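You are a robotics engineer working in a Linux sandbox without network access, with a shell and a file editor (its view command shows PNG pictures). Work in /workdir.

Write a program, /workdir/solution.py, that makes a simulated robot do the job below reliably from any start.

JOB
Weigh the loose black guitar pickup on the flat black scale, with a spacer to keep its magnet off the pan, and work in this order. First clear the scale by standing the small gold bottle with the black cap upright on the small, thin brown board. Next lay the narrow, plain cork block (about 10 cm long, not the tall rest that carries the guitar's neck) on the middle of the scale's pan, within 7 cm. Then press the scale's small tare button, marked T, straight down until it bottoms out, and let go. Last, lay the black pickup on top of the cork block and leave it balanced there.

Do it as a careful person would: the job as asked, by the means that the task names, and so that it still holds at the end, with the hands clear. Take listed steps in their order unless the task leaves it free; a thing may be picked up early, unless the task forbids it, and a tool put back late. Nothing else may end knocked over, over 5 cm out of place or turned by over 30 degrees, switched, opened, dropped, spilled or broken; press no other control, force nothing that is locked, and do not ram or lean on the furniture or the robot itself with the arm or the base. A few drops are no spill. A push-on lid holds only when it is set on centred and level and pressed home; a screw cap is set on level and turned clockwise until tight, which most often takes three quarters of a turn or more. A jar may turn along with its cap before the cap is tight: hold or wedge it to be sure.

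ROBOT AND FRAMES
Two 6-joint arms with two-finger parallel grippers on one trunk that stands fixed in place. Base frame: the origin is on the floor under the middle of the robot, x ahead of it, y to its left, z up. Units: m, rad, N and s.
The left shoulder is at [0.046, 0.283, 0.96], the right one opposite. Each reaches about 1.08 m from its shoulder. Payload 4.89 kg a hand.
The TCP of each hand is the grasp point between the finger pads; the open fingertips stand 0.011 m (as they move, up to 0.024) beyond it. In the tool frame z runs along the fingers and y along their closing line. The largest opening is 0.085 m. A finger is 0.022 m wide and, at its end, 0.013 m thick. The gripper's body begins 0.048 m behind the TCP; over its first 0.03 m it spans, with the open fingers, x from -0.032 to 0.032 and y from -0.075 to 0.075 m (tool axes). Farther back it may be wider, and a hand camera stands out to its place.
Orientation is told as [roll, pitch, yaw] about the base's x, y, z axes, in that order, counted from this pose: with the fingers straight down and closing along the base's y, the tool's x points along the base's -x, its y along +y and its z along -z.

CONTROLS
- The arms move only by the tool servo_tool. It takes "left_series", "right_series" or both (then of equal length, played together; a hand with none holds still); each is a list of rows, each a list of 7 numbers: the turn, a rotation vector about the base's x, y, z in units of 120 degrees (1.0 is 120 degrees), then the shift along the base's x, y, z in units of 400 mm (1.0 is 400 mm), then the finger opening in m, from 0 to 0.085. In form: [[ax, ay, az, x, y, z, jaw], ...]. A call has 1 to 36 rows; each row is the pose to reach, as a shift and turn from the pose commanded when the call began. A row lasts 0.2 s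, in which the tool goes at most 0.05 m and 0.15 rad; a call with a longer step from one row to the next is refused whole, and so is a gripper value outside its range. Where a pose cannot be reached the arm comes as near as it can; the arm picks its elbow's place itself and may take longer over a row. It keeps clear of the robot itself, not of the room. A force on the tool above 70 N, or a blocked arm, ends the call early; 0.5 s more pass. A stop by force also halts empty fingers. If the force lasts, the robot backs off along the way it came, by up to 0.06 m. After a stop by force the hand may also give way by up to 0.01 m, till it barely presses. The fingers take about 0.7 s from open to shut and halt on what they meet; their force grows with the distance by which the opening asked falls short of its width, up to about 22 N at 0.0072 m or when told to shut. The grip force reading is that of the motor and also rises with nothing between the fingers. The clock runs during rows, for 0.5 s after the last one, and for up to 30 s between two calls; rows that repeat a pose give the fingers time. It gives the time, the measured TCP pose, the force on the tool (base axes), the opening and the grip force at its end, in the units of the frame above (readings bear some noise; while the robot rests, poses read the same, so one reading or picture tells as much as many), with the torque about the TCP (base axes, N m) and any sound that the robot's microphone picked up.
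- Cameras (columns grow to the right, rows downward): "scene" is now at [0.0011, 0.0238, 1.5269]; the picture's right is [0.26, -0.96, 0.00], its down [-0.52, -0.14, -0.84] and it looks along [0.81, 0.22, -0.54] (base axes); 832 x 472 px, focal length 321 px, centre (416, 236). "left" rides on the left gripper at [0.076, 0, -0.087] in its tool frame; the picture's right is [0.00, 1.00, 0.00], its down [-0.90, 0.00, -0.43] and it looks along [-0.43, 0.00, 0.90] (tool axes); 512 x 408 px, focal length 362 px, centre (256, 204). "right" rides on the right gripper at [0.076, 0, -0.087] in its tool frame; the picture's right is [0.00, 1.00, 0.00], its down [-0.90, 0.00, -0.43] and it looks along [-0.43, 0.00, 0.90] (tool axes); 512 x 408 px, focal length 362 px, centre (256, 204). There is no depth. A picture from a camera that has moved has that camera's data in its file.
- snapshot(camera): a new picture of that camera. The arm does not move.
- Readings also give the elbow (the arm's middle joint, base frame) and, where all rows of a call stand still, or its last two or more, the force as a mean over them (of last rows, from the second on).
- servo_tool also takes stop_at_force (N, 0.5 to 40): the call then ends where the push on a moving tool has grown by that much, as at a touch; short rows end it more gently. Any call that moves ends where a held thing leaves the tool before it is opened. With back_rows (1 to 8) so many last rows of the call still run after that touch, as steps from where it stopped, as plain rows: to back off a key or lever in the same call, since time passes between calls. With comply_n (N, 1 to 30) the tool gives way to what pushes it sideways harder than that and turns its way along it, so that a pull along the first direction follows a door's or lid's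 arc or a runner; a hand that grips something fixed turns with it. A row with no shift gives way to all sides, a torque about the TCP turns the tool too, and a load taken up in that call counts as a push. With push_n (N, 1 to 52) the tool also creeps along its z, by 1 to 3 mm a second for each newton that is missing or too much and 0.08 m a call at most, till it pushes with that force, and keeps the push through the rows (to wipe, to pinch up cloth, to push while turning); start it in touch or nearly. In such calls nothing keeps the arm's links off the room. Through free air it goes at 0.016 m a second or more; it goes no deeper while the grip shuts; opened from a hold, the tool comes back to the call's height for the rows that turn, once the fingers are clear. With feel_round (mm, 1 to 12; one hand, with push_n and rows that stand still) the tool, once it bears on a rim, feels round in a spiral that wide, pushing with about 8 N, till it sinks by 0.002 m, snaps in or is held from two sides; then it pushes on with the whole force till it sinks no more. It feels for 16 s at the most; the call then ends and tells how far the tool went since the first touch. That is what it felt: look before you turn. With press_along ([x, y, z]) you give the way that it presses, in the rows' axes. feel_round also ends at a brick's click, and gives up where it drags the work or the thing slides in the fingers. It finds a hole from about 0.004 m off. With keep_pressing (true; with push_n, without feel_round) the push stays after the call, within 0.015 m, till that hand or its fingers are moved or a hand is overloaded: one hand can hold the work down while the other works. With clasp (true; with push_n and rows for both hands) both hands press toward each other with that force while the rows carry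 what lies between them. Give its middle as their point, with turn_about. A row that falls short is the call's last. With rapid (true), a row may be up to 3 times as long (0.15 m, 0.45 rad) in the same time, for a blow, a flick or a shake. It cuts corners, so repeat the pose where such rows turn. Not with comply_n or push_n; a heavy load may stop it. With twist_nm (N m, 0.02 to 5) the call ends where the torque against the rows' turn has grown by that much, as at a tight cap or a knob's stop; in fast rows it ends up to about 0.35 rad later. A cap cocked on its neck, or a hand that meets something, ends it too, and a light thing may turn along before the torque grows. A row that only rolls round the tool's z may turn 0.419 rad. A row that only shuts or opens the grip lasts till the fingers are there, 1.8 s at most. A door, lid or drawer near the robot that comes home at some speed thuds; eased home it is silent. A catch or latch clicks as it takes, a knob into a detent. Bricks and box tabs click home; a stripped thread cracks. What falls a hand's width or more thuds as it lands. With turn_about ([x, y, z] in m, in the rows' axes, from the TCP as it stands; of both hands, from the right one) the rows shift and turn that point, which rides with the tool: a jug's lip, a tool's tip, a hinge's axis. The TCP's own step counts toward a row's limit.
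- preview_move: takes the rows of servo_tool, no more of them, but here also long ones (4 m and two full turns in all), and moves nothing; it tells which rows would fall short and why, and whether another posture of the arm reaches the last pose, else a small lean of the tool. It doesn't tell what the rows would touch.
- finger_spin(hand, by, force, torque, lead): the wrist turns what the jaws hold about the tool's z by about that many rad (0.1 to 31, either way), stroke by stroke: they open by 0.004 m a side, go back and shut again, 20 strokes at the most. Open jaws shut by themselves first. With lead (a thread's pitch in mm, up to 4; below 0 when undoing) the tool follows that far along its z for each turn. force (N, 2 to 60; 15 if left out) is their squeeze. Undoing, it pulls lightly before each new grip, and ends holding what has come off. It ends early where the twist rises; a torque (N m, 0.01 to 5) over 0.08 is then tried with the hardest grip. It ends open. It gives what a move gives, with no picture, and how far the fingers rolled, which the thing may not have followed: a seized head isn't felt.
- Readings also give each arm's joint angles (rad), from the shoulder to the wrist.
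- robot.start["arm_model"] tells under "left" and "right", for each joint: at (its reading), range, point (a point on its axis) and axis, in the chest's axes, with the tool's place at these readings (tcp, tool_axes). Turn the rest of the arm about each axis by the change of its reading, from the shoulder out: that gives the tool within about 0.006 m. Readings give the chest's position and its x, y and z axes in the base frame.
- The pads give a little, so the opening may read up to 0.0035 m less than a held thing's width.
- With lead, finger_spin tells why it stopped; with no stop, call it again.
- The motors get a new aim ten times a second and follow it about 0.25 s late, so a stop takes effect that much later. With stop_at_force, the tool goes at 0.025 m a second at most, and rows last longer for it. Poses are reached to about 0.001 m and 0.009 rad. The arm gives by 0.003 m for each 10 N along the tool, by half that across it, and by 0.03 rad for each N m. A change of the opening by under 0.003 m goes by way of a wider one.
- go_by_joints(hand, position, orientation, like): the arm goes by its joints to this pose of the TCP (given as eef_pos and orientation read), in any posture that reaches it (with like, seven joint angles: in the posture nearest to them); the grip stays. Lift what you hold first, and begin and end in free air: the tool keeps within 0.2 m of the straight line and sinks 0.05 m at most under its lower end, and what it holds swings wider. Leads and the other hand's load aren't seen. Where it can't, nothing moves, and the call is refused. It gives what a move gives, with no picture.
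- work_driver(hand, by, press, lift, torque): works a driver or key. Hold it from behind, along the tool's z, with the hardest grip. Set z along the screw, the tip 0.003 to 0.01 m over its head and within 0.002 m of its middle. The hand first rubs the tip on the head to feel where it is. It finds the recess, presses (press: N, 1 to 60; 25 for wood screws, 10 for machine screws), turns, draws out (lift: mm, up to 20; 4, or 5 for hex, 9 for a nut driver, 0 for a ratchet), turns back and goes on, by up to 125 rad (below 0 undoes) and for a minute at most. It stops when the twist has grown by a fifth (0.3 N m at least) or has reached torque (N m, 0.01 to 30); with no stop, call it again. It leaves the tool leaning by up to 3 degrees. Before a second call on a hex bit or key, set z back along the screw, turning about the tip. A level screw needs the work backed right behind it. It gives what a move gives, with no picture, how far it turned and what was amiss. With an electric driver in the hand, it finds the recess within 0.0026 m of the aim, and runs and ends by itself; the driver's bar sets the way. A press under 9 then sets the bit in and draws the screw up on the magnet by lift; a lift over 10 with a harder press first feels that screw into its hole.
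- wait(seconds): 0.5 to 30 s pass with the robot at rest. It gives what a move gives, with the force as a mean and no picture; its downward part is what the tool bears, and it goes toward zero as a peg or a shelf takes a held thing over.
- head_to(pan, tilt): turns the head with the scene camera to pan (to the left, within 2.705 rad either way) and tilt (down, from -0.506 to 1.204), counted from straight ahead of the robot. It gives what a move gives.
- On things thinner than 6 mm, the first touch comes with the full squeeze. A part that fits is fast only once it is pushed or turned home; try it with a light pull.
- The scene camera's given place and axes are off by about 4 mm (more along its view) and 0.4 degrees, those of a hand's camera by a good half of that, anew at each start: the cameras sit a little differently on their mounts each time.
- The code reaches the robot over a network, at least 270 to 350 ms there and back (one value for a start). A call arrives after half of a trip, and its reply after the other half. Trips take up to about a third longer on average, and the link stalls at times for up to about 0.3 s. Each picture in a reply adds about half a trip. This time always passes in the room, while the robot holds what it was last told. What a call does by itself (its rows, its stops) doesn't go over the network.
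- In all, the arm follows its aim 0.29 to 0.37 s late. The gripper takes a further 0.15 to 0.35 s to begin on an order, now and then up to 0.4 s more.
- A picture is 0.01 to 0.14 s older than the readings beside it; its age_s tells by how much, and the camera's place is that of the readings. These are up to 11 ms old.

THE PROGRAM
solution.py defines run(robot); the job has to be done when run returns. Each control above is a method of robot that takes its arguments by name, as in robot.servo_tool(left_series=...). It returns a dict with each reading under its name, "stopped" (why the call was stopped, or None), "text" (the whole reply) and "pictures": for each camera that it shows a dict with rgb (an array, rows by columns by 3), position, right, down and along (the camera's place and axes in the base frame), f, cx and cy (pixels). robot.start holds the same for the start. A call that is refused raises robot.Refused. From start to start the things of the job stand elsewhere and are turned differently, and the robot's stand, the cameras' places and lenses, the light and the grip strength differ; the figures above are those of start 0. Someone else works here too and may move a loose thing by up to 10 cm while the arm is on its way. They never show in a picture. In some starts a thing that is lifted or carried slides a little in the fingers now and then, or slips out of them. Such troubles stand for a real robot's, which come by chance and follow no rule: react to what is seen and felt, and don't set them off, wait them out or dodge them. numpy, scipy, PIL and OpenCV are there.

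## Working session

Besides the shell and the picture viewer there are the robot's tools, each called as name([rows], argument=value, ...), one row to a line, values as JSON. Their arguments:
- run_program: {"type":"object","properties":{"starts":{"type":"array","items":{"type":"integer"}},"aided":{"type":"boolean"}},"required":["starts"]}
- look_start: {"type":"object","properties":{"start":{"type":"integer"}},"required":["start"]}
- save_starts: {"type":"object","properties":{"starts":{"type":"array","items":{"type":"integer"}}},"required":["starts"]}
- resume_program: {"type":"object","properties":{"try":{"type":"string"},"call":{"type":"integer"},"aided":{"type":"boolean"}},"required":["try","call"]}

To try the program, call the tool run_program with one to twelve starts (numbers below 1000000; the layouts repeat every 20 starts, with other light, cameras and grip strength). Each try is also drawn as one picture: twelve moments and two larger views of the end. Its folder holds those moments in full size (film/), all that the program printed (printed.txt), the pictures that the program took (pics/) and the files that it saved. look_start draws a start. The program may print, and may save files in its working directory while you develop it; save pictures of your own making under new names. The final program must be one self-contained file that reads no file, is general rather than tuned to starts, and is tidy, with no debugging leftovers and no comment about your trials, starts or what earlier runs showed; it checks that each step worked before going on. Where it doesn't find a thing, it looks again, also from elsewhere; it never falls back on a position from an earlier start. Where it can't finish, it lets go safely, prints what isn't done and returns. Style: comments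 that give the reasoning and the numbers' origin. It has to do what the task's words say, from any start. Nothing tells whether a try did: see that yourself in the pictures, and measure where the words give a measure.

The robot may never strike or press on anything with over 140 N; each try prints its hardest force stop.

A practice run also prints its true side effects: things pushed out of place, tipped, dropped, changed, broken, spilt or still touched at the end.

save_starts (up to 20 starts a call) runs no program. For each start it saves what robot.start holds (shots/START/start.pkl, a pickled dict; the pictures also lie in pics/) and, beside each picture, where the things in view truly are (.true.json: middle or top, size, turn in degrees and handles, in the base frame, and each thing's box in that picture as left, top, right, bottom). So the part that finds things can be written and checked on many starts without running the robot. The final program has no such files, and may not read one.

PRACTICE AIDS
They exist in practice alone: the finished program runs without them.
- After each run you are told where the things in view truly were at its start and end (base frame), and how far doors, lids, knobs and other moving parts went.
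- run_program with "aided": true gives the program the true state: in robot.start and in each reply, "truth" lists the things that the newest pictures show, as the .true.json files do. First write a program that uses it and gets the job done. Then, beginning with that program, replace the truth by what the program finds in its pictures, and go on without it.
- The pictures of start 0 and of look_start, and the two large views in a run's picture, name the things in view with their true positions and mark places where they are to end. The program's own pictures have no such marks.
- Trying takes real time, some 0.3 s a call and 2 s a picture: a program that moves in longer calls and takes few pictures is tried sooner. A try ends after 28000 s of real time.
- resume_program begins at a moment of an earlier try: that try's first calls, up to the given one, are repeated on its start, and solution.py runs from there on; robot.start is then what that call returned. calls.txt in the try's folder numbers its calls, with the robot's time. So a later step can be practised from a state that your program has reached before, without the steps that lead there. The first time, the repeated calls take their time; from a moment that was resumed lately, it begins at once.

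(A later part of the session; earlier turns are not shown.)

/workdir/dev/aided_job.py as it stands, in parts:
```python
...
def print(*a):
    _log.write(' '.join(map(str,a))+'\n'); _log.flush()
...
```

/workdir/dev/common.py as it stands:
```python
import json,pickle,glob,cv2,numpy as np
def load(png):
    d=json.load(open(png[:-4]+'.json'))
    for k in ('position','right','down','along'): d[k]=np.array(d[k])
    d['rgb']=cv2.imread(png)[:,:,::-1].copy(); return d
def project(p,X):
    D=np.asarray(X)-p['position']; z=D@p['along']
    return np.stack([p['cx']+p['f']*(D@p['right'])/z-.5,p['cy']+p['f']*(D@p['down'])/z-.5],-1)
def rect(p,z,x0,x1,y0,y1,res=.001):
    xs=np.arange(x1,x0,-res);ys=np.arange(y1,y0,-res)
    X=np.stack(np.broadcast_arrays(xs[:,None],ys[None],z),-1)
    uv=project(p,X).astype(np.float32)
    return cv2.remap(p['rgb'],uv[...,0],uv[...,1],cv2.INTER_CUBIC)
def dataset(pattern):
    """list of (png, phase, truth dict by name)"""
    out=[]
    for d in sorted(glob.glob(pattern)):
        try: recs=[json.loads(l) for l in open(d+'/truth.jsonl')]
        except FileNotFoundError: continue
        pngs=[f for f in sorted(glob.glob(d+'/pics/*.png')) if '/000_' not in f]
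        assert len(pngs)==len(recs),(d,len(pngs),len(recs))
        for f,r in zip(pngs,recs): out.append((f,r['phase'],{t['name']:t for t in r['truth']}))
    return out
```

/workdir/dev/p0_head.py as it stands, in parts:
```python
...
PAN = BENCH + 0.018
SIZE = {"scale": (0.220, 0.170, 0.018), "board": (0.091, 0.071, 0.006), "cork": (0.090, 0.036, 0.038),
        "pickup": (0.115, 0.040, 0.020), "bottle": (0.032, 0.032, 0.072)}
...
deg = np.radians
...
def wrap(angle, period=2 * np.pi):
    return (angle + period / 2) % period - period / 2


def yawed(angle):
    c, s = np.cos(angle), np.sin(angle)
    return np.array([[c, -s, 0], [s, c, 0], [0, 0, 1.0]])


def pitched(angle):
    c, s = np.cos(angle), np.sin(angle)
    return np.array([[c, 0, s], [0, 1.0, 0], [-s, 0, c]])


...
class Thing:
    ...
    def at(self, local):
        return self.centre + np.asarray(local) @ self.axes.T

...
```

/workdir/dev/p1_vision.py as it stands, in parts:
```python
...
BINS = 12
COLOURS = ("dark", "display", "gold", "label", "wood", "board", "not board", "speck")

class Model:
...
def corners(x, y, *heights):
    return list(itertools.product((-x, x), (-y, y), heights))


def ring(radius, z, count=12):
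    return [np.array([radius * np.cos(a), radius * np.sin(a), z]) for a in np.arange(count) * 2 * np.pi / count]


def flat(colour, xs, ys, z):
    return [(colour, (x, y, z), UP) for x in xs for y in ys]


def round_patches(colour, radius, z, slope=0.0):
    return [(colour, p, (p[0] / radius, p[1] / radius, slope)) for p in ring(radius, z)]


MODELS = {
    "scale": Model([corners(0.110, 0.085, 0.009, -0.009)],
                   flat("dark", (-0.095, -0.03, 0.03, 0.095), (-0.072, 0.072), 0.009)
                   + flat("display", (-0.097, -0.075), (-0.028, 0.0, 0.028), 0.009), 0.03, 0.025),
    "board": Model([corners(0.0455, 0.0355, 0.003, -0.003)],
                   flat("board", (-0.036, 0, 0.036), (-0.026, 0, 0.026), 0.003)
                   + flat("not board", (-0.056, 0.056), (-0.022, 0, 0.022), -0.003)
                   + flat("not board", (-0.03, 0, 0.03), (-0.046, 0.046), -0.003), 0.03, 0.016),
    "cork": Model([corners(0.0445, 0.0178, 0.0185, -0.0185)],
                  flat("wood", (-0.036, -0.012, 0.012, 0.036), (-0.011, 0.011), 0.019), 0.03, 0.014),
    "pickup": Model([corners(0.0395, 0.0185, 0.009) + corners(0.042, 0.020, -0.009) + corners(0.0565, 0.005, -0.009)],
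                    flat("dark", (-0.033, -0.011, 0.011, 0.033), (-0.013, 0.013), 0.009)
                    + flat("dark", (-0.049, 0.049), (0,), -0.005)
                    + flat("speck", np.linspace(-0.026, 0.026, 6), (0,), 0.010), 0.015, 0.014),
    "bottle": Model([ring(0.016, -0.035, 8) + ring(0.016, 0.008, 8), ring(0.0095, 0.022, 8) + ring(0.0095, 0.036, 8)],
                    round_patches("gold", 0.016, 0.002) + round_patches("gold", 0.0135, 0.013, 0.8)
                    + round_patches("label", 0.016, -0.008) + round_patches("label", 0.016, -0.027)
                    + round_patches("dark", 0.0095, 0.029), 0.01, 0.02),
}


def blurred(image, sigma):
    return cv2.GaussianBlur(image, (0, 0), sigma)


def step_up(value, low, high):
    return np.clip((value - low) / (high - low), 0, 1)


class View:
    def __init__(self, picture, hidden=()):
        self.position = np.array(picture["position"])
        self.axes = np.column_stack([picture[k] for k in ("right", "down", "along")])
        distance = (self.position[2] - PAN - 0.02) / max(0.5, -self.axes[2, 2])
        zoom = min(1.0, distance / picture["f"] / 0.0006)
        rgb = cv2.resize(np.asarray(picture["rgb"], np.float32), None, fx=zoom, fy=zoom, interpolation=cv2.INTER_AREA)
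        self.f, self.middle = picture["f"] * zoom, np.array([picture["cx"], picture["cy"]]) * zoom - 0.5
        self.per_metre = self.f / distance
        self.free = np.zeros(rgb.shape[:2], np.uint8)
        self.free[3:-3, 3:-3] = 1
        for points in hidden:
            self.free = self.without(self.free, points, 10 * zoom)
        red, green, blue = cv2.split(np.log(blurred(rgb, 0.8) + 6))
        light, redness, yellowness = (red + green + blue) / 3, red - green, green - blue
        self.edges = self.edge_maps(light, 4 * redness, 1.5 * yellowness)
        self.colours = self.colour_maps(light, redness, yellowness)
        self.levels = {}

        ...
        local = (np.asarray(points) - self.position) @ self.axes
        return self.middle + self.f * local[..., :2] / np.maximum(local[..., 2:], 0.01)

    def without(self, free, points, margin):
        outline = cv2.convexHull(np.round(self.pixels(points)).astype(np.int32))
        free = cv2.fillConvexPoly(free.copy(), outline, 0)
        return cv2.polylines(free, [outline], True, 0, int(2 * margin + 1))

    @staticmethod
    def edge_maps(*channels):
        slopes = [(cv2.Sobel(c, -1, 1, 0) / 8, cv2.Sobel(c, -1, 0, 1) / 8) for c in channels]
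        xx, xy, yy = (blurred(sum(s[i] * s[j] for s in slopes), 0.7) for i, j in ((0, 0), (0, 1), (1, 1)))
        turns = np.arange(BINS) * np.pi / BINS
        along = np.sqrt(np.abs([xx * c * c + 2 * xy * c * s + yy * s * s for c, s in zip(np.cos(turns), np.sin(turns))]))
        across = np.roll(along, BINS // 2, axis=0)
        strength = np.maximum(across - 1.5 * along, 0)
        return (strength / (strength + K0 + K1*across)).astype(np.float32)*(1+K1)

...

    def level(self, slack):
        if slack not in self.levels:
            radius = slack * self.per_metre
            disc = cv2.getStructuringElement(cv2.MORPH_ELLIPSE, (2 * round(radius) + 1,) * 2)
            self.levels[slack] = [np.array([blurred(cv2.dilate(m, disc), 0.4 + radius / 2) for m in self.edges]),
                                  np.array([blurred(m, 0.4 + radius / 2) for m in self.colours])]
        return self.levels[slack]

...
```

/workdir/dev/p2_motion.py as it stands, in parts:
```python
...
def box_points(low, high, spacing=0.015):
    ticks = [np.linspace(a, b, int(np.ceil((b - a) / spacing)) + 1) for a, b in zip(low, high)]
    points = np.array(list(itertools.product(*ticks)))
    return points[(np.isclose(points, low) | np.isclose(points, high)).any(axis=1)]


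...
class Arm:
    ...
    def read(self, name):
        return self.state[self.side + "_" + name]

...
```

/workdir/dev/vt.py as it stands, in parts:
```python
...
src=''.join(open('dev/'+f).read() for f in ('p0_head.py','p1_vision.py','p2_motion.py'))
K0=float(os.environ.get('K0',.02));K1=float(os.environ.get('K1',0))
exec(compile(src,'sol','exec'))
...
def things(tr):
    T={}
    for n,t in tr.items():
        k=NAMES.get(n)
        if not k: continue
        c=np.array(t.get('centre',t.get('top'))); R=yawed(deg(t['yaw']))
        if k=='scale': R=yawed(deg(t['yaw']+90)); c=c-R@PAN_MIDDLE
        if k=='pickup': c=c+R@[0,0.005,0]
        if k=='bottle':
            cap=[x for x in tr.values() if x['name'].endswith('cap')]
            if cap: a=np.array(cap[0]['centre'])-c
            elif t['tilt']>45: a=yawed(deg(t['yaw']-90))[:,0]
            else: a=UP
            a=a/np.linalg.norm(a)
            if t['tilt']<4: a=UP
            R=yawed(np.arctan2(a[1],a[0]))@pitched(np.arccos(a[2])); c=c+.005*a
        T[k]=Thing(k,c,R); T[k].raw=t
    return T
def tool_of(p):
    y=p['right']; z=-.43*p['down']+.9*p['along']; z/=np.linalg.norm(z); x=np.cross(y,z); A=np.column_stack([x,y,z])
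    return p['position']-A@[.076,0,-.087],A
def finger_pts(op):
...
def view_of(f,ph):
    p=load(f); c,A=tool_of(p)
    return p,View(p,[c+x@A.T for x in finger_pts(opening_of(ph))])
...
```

View /workdir/dev/m1.png

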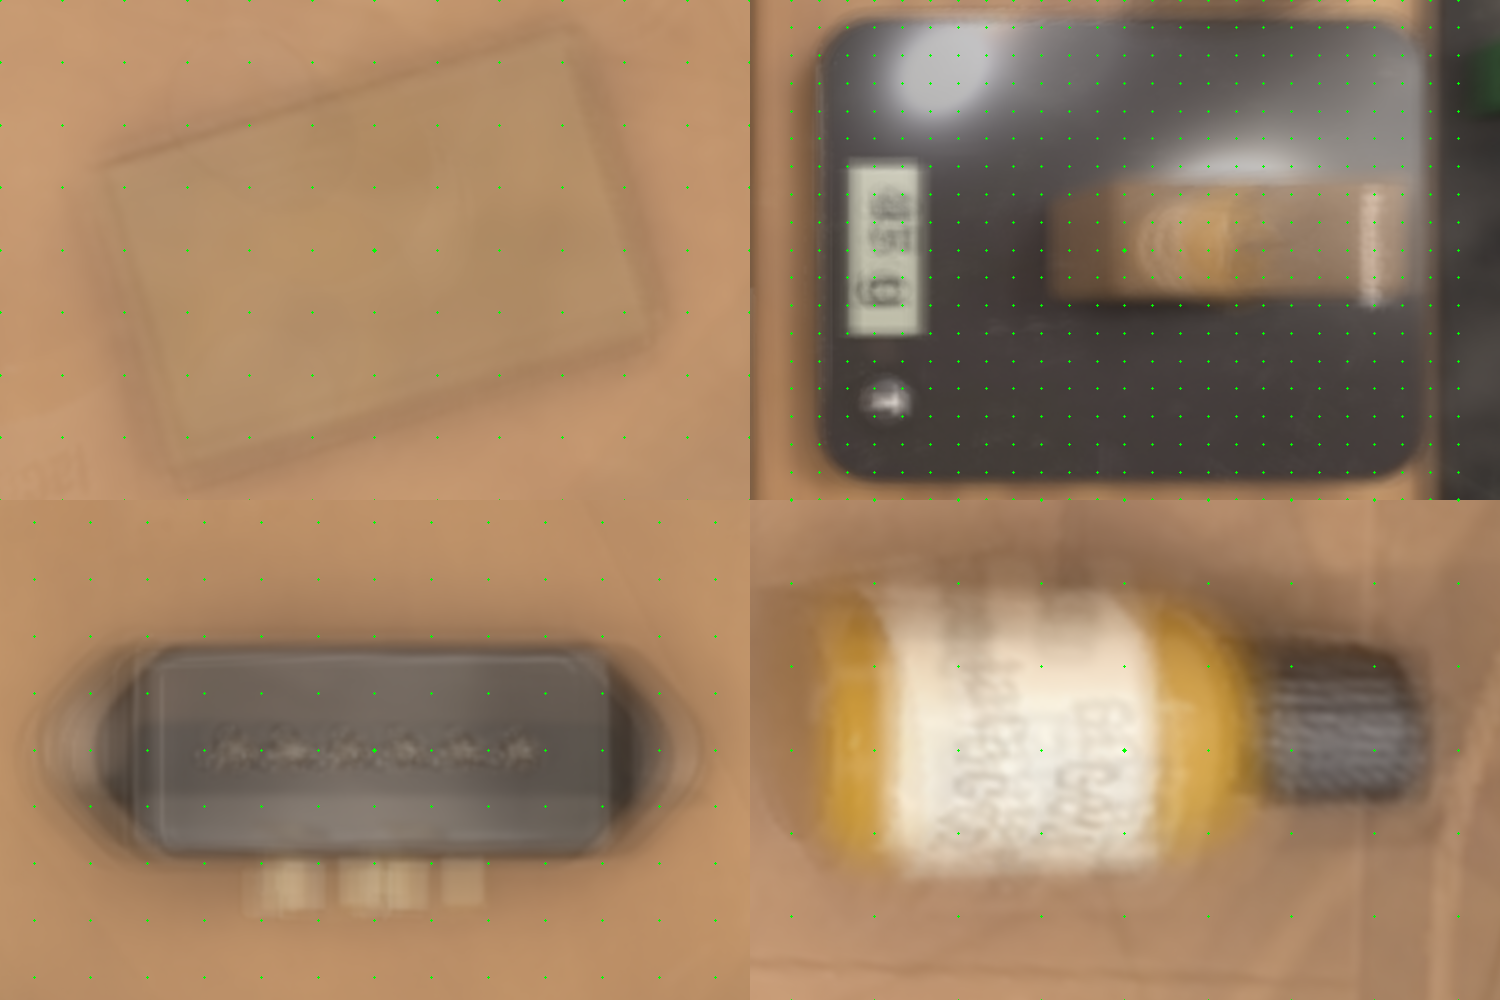

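```bash
cd /workdir && python3 - <<'E'
s=open('dev/p1_vision.py').read()
a=s.index('MODELS = {'); b=s.index('def blurred')
s=s[:a]+'''MODELS = {
    "scale": Model([corners(0.1095, 0.0845, 0.008, -0.007)],
                   flat("dark", (-0.095, -0.03, 0.03, 0.095), (-0.072, 0.072), 0.009)
                   + flat("display", (-0.095, -0.077), (-0.027, 0.027), 0.009)
                   + flat("dark", (-0.086,), (-0.038, 0.038), 0.009), 0.03, 0.025),
    "board": Model([corners(0.040, 0.025, 0.003, -0.003)],
                   flat("board", (-0.033, 0, 0.033), (-0.018, 0, 0.018), 0.003)
                   + flat("not board", (-0.049, 0.049), (-0.016, 0, 0.016), -0.003)
                   + flat("not board", (-0.028, 0, 0.028), (-0.034, 0.034), -0.003), 0.03, 0.014),
    "cork": Model([corners(0.0445, 0.0178, 0.0185, -0.0185)],
                  flat("wood", (-0.036, -0.012, 0.012, 0.036), (-0.011, 0.011), 0.019), 0.03, 0.014),
    "pickup": Model([corners(0.0395, 0.0185, 0.009) + corners(0.042, 0.020, -0.009) + corners(0.0565, 0.005, -0.009)],
                    flat("dark", (-0.033, -0.011, 0.011, 0.033), (-0.013, 0.013), 0.009)
                    + flat("dark", (-0.049, 0.049), (0,), -0.005), 0.015, 0.014),
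    "bottle": Model([ring(0.0165, -0.035, 8) + ring(0.0165, 0.005, 8), ring(0.010, 0.019, 8) + ring(0.010, 0.036, 8)],
                    round_patches("gold", 0.0152, 0.008, 0.4) + round_patches("gold", 0.012, 0.0135, 1.0)
                    + round_patches("label", 0.016, -0.001) + round_patches("label", 0.016, -0.024)
                    + round_patches("dark", 0.0095, 0.028), 0.005, 0.02),
}


'''+s[b:]
s=s.replace('"not board", "speck")','"not board")')
s=s.replace('''        red, green, blue = cv2.split(np.log(blurred(rgb, 0.8) + 6))
        light, redness, yellowness = (red + green + blue) / 3, red - green, green - blue
        self.edges = self.edge_maps(light, 4 * redness, 1.5 * yellowness)
        self.colours = self.colour_maps(light, redness, yellowness)
''','''        self.edges = edge_maps(blurred(rgb, 0.7))
        self.colours = colour_maps(blurred(rgb, 1.0), self.per_metre)
''')
a=s.index('    @staticmethod\n    def edge_maps'); b=s.index('    def level(')
s=s[:a]+s[b:]
s=s.replace('class View:','''def tones(rgb, floor):
    red, green, blue = cv2.split(np.log(rgb + floor))
    return (red + green + blue) / 3, red - green, green - blue


def edge_maps(rgb):
    slopes = [(cv2.Sobel(c, -1, 1, 0) * w / 8, cv2.Sobel(c, -1, 0, 1) * w / 8) for c, w in zip(tones(rgb, PAR['floor']), (1, PAR['wa'], PAR['wb']))]
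    xx, xy, yy = (blurred(sum(s[i] * s[j] for s in slopes), PAR['sj']) for i, j in ((0, 0), (0, 1), (1, 1)))
    turns = np.arange(BINS, dtype=np.float32) * np.pi / BINS
    along = np.sqrt(np.abs([xx * c * c + 2 * xy * c * s + yy * s * s for c, s in zip(np.cos(turns), np.sin(turns))]))
    strength = np.maximum(np.roll(along, BINS // 2, axis=0) - PAR['al'] * along, 0)
    return strength / (PAR['k0'] + cv2.dilate(strength.max(axis=0), np.ones((PAR['nm'], PAR['nm']))))


def colour_maps(rgb, per_metre):
    light, red, yellow = tones(rgb, 6)
    wood = (red > 0.2) & (yellow > 0.2) & (light > 3.6)
    light, red, yellow = (c - (np.median(c[wood]) if wood.mean() > 0.1 else usual)
                          for c, usual in ((light, 4.76), (red, 0.37), (yellow, 0.44)))
    woody = step_up(red, -0.2, -0.12) * step_up(yellow, -0.25, -0.15) * step_up(yellow, 0.45, 0.3)
    sums = [blurred(cv2.resize(c, (64, 51), interpolation=cv2.INTER_AREA), 0.06 * per_metre * 64 / red.shape[1])
            for c in (woody * red, woody)]
    board = woody * step_up(cv2.resize(sums[0] / (sums[1] + 1e-3), red.shape[::-1]) - red, 0.0, 0.04)
    grey = step_up(red, -0.08, -0.16) * step_up(yellow, -0.1, -0.22)
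    maps = {"dark": grey * (1 - 0.3 * step_up(light, -0.3, 0.1)),
            "display": grey * step_up(light, -0.5, -0.1),
            "gold": step_up(yellow, 0.15, 0.4),
            "label": step_up(red, 0.0, -0.06) * step_up(yellow, 0.15, 0.0) * step_up(light, -1.5, -0.9),
            "wood": woody, "board": board, "not board": 1 - board}
    return np.array([maps[name] for name in COLOURS], np.float32)


class View:''')
s+='''
    def find(self, starts, moves, hidden=()):
        free = self.free
        for points in hidden:
            free = self.without(free, points, 3)
        kind, centres, axes = starts
        model = MODELS[kind]
        found = []
        for c, a in zip(centres, axes):
            pass
'''
s=s[:s.index('\n    def find(')]
s+='''
    def search(self, kind, places, attitudes, hidden=()):
        """places(axes) -> centres"""
        model, free = MODELS[kind], self.free
        for points in hidden:
            free = self.without(free, points, 3)
        guesses = []
        for axes in attitudes:
            centres = places(axes)
            pixels = self.pixels(centres)
            centres = centres[((pixels > -20) & (pixels < np.add(free.shape[::-1], 20))).all(axis=1)]
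            scores = self.scores(model, centres, axes[None], PAR['c0'], free)
            guesses += [Thing(kind, centres[i], axes, scores[i]) for i in np.argsort(-scores)[:5]]
        guesses.sort(key=lambda g: -g.score)
        kept = []
        for guess in guesses:
            if all(np.linalg.norm(guess.centre - k.centre) + 0.04 * np.linalg.norm(guess.axes - k.axes) > 0.015 for k in kept):
                kept.append(guess)
        return sorted((self.refine(g, LEVEL_MOVES, free) for g in kept[:PAR['keep']]), key=lambda g: -g.score)

    def refine(self, thing, moves, free):
        steps = np.array(list(itertools.product((0, -1, 1), repeat=len(moves)))) @ moves
        centre, axes = thing.centre, thing.axes
        lever = thing.size.max() / 2
        for size in (0.003, 0.0015, 0.0007):
            turns = Rotation.from_rotvec(steps[:, 3:] * size / lever).as_matrix()
            for _ in range(4):
                scores = self.scores(MODELS[thing.kind], centre + size * steps[:, :3], turns @ axes, size*PAR['sl'], free)
                best = scores.argmax()
                centre, axes = centre + size * steps[best, :3], turns[best] @ axes
                if best == 0:
                    break
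        return Thing(thing.kind, centre, axes, scores[best])


LEVEL_MOVES = np.eye(6)[[0, 1, 5]]
'''
open('dev/p1_vision.py','w').write(s)
s=open('dev/p0_head.py').read().replace('(0.091, 0.071, 0.006)','(0.080, 0.050, 0.006)'); open('dev/p0_head.py','w').write(s)
s=open('dev/vt.py').read()
s=s.replace("K0=float(os.environ.get('K0',.02));K1=float(os.environ.get('K1',0))","PAR=dict(floor=15,wa=4,wb=1.5,sj=.7,al=1.5,k0=.02,nm=5,c0=.004,keep=8,sl=1); PAR.update(eval(os.environ.get('PAR','{}')))")
s=s.replace("        if k=='pickup':","        if k=='board': R=yawed(deg(t['yaw']+16))\n        if k=='pickup':")
open('dev/vt.py','w').write(s)
E
cat > dev/t4.py <<'E'
from vt import *
from multiprocessing import Pool
cv2.setNumThreads(1)
D=dataset('runs/003_*')+dataset('runs/004_*')
def hull_of(t): return t.at(box_points(-t.size/2,t.size/2,1))
def job(a):
    f,ph,tr,kind=a
    T=things(tr); t=T[kind]; p,v=view_of(f,ph)
    hid=[hull_of(o) for k,o in T.items() if k!=kind and k not in('scale','board') and o.foot>t.foot+.003]
    free=v.free
    for h in hid: free=v.without(free,h,3)
    v.scores(MODELS[kind],t.centre[None],t.axes[None],.001,free); share=v.parts[2][0]
    if share<.5: return None
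    r=.25 if ph=='survey' else .11
    g=np.mgrid[-r:r:.006,-r:r:.006].reshape(2,-1).T+t.centre[:2]+np.random.default_rng(0).uniform(-.003,.003,2)
    C=np.column_stack([g,np.full(len(g),t.centre[2])])
    if kind=='bottle': A=[yawed(deg(y))@pitched(np.pi/2) for y in range(0,360,15)] if t.lying else [np.eye(3)]
    elif kind=='scale': A=[yawed(deg(y)) for y in range(-32,32,5)]
    else: A=[yawed(deg(y)) for y in range(0,180,10)]
    t0=time.time(); res=v.search(kind,lambda a:C,A,hid); dt=time.time()-t0
    def err(x): return np.linalg.norm(x.centre-t.centre),(0 if kind=='bottle' and not t.lying else abs(np.degrees(wrap(x.yaw-t.yaw,np.pi))))
    good=[x for x in res if err(x)[0]<.008 and err(x)[1]<8]
    hid2=hid+[hull_of(t)]
    bad=v.search(kind,lambda a:C,A,hid2)
    near=[x for x in res if x not in good] if False else [x for x in res if not(err(x)[0]<.008 and err(x)[1]<8)]
    return dict(f=f,ph=ph,kind=kind+('L' if t.lying else ''),share=share,true=good[0].score if good else 0,near=near[0].score if near else 0,false=bad[0].score if bad else 0,e=err(res[0]),dt=dt,res=res[0],bad=bad[0] if bad else None,t=t)
def cases(kinds,every):
    out=[]
    for f,ph,tr in D:
        T=things(tr); k,_,s=ph.partition(' ')
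        for kind in kinds:
            t=T.get(kind)
            if t is None: continue
            if kind==k and s=='over': continue
            if kind=='bottle' and deg(5)<t.tilt<deg(80): continue
            if kind in('cork','pickup') and min(abs(t.raw['tilt']-x) for x in (0,90,180))>2: continue
            if ph=='survey' or kind==k or (kind=='scale' and (k=='tare' or s in('after','dropped'))) or (kind=='board' and ph in('bottle over','bottle after','bottle dropped')) or (kind=='cork' and k=='tare'): out.append((f,ph,tr,kind))
    return out[::every]
if __name__=='__main__':
    cs=cases(sys.argv[1].split(','),int(sys.argv[2]))
    with Pool(2) as P: R=[r for r in P.map(job,cs,4) if r]
    pickle.dump([{k:(v if not isinstance(v,Thing) else (v.kind,v.centre,v.axes)) for k,v in r.items()} for r in R],open('dev/res.pkl','wb'))
    for key in sorted({(r['kind'],r['ph']) for r in R}):
        X=[r for r in R if (r['kind'],r['ph'])==key]; g=lambda n:np.array([r[n] for r in X])
        print('%-8s %-15s n%3d miss %2d true min %.2f p10 %.2f med %.2f | false max %.2f med %.2f | margin min %.2f | err mm med %.1f max %.1f deg %.1f | %.2fs'%(*key,len(X),(g('true')<=g('near')).sum(),g('true').min(),np.percentile(g('true'),10),np.median(g('true')),g('false').max(),np.median(g('false')),(g('true')-g('near')).min(),1000*np.median(g('e')[:,0]),1000*g('e')[:,0].max(),g('e')[:,1].max(),g('dt').mean()))
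E
cd dev && sed -i 's/^import sys,time,os; sys.path.insert(0,.dev.)/import sys,time,os; os.environ["OMP_NUM_THREADS"]="1"; os.environ["OPENBLAS_NUM_THREADS"]="1"; sys.path.insert(0,"dev")/' vt.py && cd .. && sed -i 's/^def job(a):/def job(a):\n    r=job0(a)\n    return r and {k:(v if not isinstance(v,Thing) else (v.kind,v.centre,v.axes)) for k,v in r.items()}\ndef job0(a):/' dev/t4.py && time python3 dev/t4.py scale,board,cork,pickup,bottle 2
```

```text
board    bottle after    n  9 miss  0 true min 0.48 p10 0.51 med 0.56 | false max 0.42 med 0.33 | margin min 0.10 | err mm med 1.5 max 3.6 deg 2.9 | 0.53s
board    bottle dropped  n  6 miss  0 true min 0.40 p10 0.47 med 0.56 | false max 0.35 med 0.29 | margin min 0.16 | err mm med 2.6 max 5.9 deg 2.9 | 0.90s
board    bottle over     n 14 miss  0 true min 0.46 p10 0.48 med 0.58 | false max 0.39 med 0.34 | margin min 0.06 | err mm med 2.4 max 5.9 deg 3.9 | 0.79s
board    survey          n 11 miss  0 true min 0.47 p10 0.54 med 0.64 | false max 0.59 med 0.41 | margin min 0.06 | err mm med 2.4 max 6.8 deg 3.4 | 1.89s
bottle   bottle after    n  9 miss  1 true min 0.00 p10 0.15 med 0.20 | false max 0.15 med 0.06 | margin min -0.21 | err mm med 4.0 max 9.6 deg 0.0 | 0.44s
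bottle   bottle at       n 15 miss  3 true min 0.00 p10 0.00 med 0.34 | false max 0.29 med 0.18 | margin min -0.12 | err mm med 4.1 max 8.8 deg 0.0 | 0.24s
bottle   bottle dropped  n  6 miss  0 true min 0.20 p10 0.21 med 0.21 | false max 0.08 med 0.06 | margin min 0.13 | err mm med 3.9 max 8.0 deg 0.0 | 0.81s
bottle   bottle hover    n 15 miss  0 true min 0.18 p10 0.19 med 0.24 | false max 0.12 med 0.09 | margin min 0.14 | err mm med 3.5 max 6.3 deg 0.0 | 0.42s
bottle   bottle pre      n 20 miss  0 true min 0.17 p10 0.18 med 0.26 | false max 0.25 med 0.16 | margin min 0.00 | err mm med 2.2 max 8.0 deg 0.0 | 0.68s
bottle   survey          n 19 miss  0 true min 0.26 p10 0.26 med 0.28 | false max 0.23 med 0.18 | margin min 0.08 | err mm med 2.3 max 5.1 deg 0.0 | 0.78s
bottleL  bottle at       n  3 miss  1 true min 0.00 p10 0.11 med 0.53 | false max 0.23 med 0.18 | margin min -0.20 | err mm med 5.9 max 114.7 deg 82.8 | 0.92s
bottleL  bottle dropped  n  3 miss  0 true min 0.45 p10 0.46 med 0.47 | false max 0.19 med 0.12 | margin min 0.26 | err mm med 3.3 max 4.9 deg 3.8 | 1.17s
bottleL  bottle hover    n  2 miss  0 true min 0.65 p10 0.65 med 0.66 | false max 0.22 med 0.21 | margin min 0.43 | err mm med 5.1 max 5.3 deg 2.4 | 0.94s
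cork     cork after      n 10 miss  0 true min 0.80 p10 0.83 med 0.85 | false max 0.38 med 0.34 | margin min 0.46 | err mm med 2.3 max 3.3 deg 0.9 | 0.64s
cork     cork at         n 19 miss  0 true min 0.52 p10 0.57 med 0.66 | false max 0.45 med 0.33 | margin min 0.11 | err mm med 2.2 max 5.4 deg 1.5 | 0.64s
cork     cork dropped    n  9 miss  0 true min 0.72 p10 0.73 med 0.79 | false max 0.68 med 0.37 | margin min 0.28 | err mm med 2.9 max 4.9 deg 0.8 | 1.08s
cork     cork hover      n 20 miss  0 true min 0.68 p10 0.69 med 0.73 | false max 0.58 med 0.39 | margin min 0.11 | err mm med 2.7 max 4.3 deg 1.6 | 0.72s
cork     cork pre        n 20 miss  2 true min 0.55 p10 0.59 med 0.68 | false max 0.69 med 0.40 | margin min -0.09 | err mm med 3.5 max 92.3 deg 68.0 | 0.72s
cork     survey          n 22 miss  0 true min 0.61 p10 0.65 med 0.73 | false max 0.61 med 0.49 | margin min 0.09 | err mm med 3.0 max 5.2 deg 2.6 | 1.24s
cork     tare after      n 11 miss  0 true min 0.60 p10 0.84 med 0.85 | false max 0.38 med 0.36 | margin min 0.22 | err mm med 2.9 max 6.3 deg 1.3 | 0.82s
cork     tare before     n 11 miss  0 true min 0.59 p10 0.83 med 0.86 | false max 0.40 med 0.37 | margin min 0.22 | err mm med 2.9 max 5.7 deg 1.5 | 1.25s
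pickup   pickup after    n  6 miss  0 true min 0.51 p10 0.53 med 0.57 | false max 0.50 med 0.42 | margin min 0.08 | err mm med 1.9 max 5.7 deg 2.2 | 0.68s
pickup   pickup at       n 17 miss  0 true min 0.56 p10 0.64 med 0.75 | false max 0.60 med 0.24 | margin min 0.07 | err mm med 2.0 max 5.5 deg 1.2 | 0.40s
pickup   pickup dropped  n 10 miss  0 true min 0.58 p10 0.61 med 0.71 | false max 0.60 med 0.31 | margin min 0.11 | err mm med 1.8 max 4.6 deg 1.0 | 0.89s
pickup   pickup hover    n 18 miss  0 true min 0.71 p10 0.75 med 0.79 | false max 0.56 med 0.36 | margin min 0.16 | err mm med 1.9 max 6.6 deg 2.5 | 0.85s
pickup   pickup pre      n 19 miss  0 true min 0.59 p10 0.68 med 0.73 | false max 0.55 med 0.33 | margin min 0.15 | err mm med 2.2 max 4.5 deg 1.2 | 0.58s
pickup   survey          n 16 miss  1 true min 0.61 p10 0.63 med 0.72 | false max 0.70 med 0.62 | margin min -0.06 | err mm med 3.2 max 169.3 deg 58.9 | 1.32s
scale    bottle dropped  n  3 miss  1 true min 0.00 p10 0.13 med 0.63 | false max 0.22 med 0.20 | margin min -0.48 | err mm med 5.7 max 29.0 deg 0.7 | 0.75s
scale    cork after      n 10 miss  0 true min 0.71 p10 0.76 med 0.81 | false max 0.40 med 0.22 | margin min 0.19 | err mm med 3.5 max 5.7 deg 0.4 | 1.01s
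scale    cork dropped    n  9 miss  0 true min 0.78 p10 0.81 med 0.83 | false max 0.25 med 0.23 | margin min 0.10 | err mm med 2.7 max 5.7 deg 0.6 | 0.87s
scale    pickup after    n  9 miss  0 true min 0.64 p10 0.69 med 0.80 | false max 0.29 med 0.22 | margin min 0.18 | err mm med 2.8 max 4.3 deg 0.7 | 0.62s
scale    pickup dropped  n  9 miss  0 true min 0.60 p10 0.66 med 0.78 | false max 0.39 med 0.24 | margin min 0.11 | err mm med 3.2 max 7.9 deg 0.7 | 1.01s
scale    survey          n 23 miss  0 true min 0.62 p10 0.66 med 0.81 | false max 0.54 med 0.39 | margin min 0.12 | err mm med 3.2 max 6.7 deg 1.3 | 1.02s
scale    tare after      n 12 miss  0 true min 0.54 p10 0.62 med 0.68 | false max 0.20 med 0.17 | margin min 0.33 | err mm med 2.1 max 4.2 deg 1.8 | 0.65s
scale    tare before     n 12 miss  0 true min 0.54 p10 0.60 med 0.68 | false max 0.21 med 0.18 | margin min 0.27 | err mm med 1.9 max 4.2 deg 1.5 | 0.72s
real	5m36.129s
user	5m35.128s
sys	0m15.916s
```

```bash
cd /workdir && cat > dev/show.py <<'E'
from vt import *
R=pickle.load(open('dev/res.pkl','rb'))
def crop(r,key,sz=220):
    p=load(r['f']); t=Thing(*r[key]); im=(255*(p['rgb'][:,:,::-1]/255.)**.7).astype(np.uint8).copy()
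    uv=project(p,t.at(box_points(-t.size/2,t.size/2,1))); c=uv.mean(0); h=max(np.ptp(uv,axis=0).max()*.7,40)
    M=np.array([[-sz/2/h,0,sz/2+c[0]*sz/2/h],[0,-sz/2/h,sz/2+c[1]*sz/2/h]]); im=cv2.warpAffine(im,M,(sz,sz))
    m=MODELS[t.kind]; P=t.at(m.edge[0]); d=P-p['position']
    o=((m.edge[2]@t.axes.T)*d).sum(1)<0; q=((m.edge[3]@t.axes.T)*d).sum(1)<0
    for x in project(p,P[(o^q)|(o&m.sharp)])@M[:,:2].T+M[:,2]: cv2.circle(im,(int(x[0]),int(x[1])),2,(0,255,0),-1)
    cv2.putText(im,'%s %s %.2f'%(t.kind,r['ph'].split()[-1],r['false' if key=='bad' else 'true']),(2,12),0,.45,(0,255,255),1)
    cv2.putText(im,r['f'].split('/')[1][2:]+'/'+r['f'].split('/')[-1][:3],(2,sz-4),0,.45,(0,255,255),1)
    return im
rows=[]
for spec in sys.argv[1:]:
    kind,key=spec.split(':')
    X=[r for r in R if r['kind'].startswith(kind) and r[key if key!='err' else 'res']]
    X.sort(key=lambda r:-r['false'] if key=='bad' else -r['e'][0] if key=='err' else r['true'])
    ims=[crop(r,'bad' if key=='bad' else 'res') for r in X[:7]]
    rows.append(np.hstack(ims+[np.zeros_like(ims[0])]*(7-len(ims))))
cv2.imwrite('dev/m1.png',np.vstack(rows))
E
python3 dev/show.py board:bad cork:bad pickup:bad bottle:bad bottle:res cork:res
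```

```text
(no output)
```

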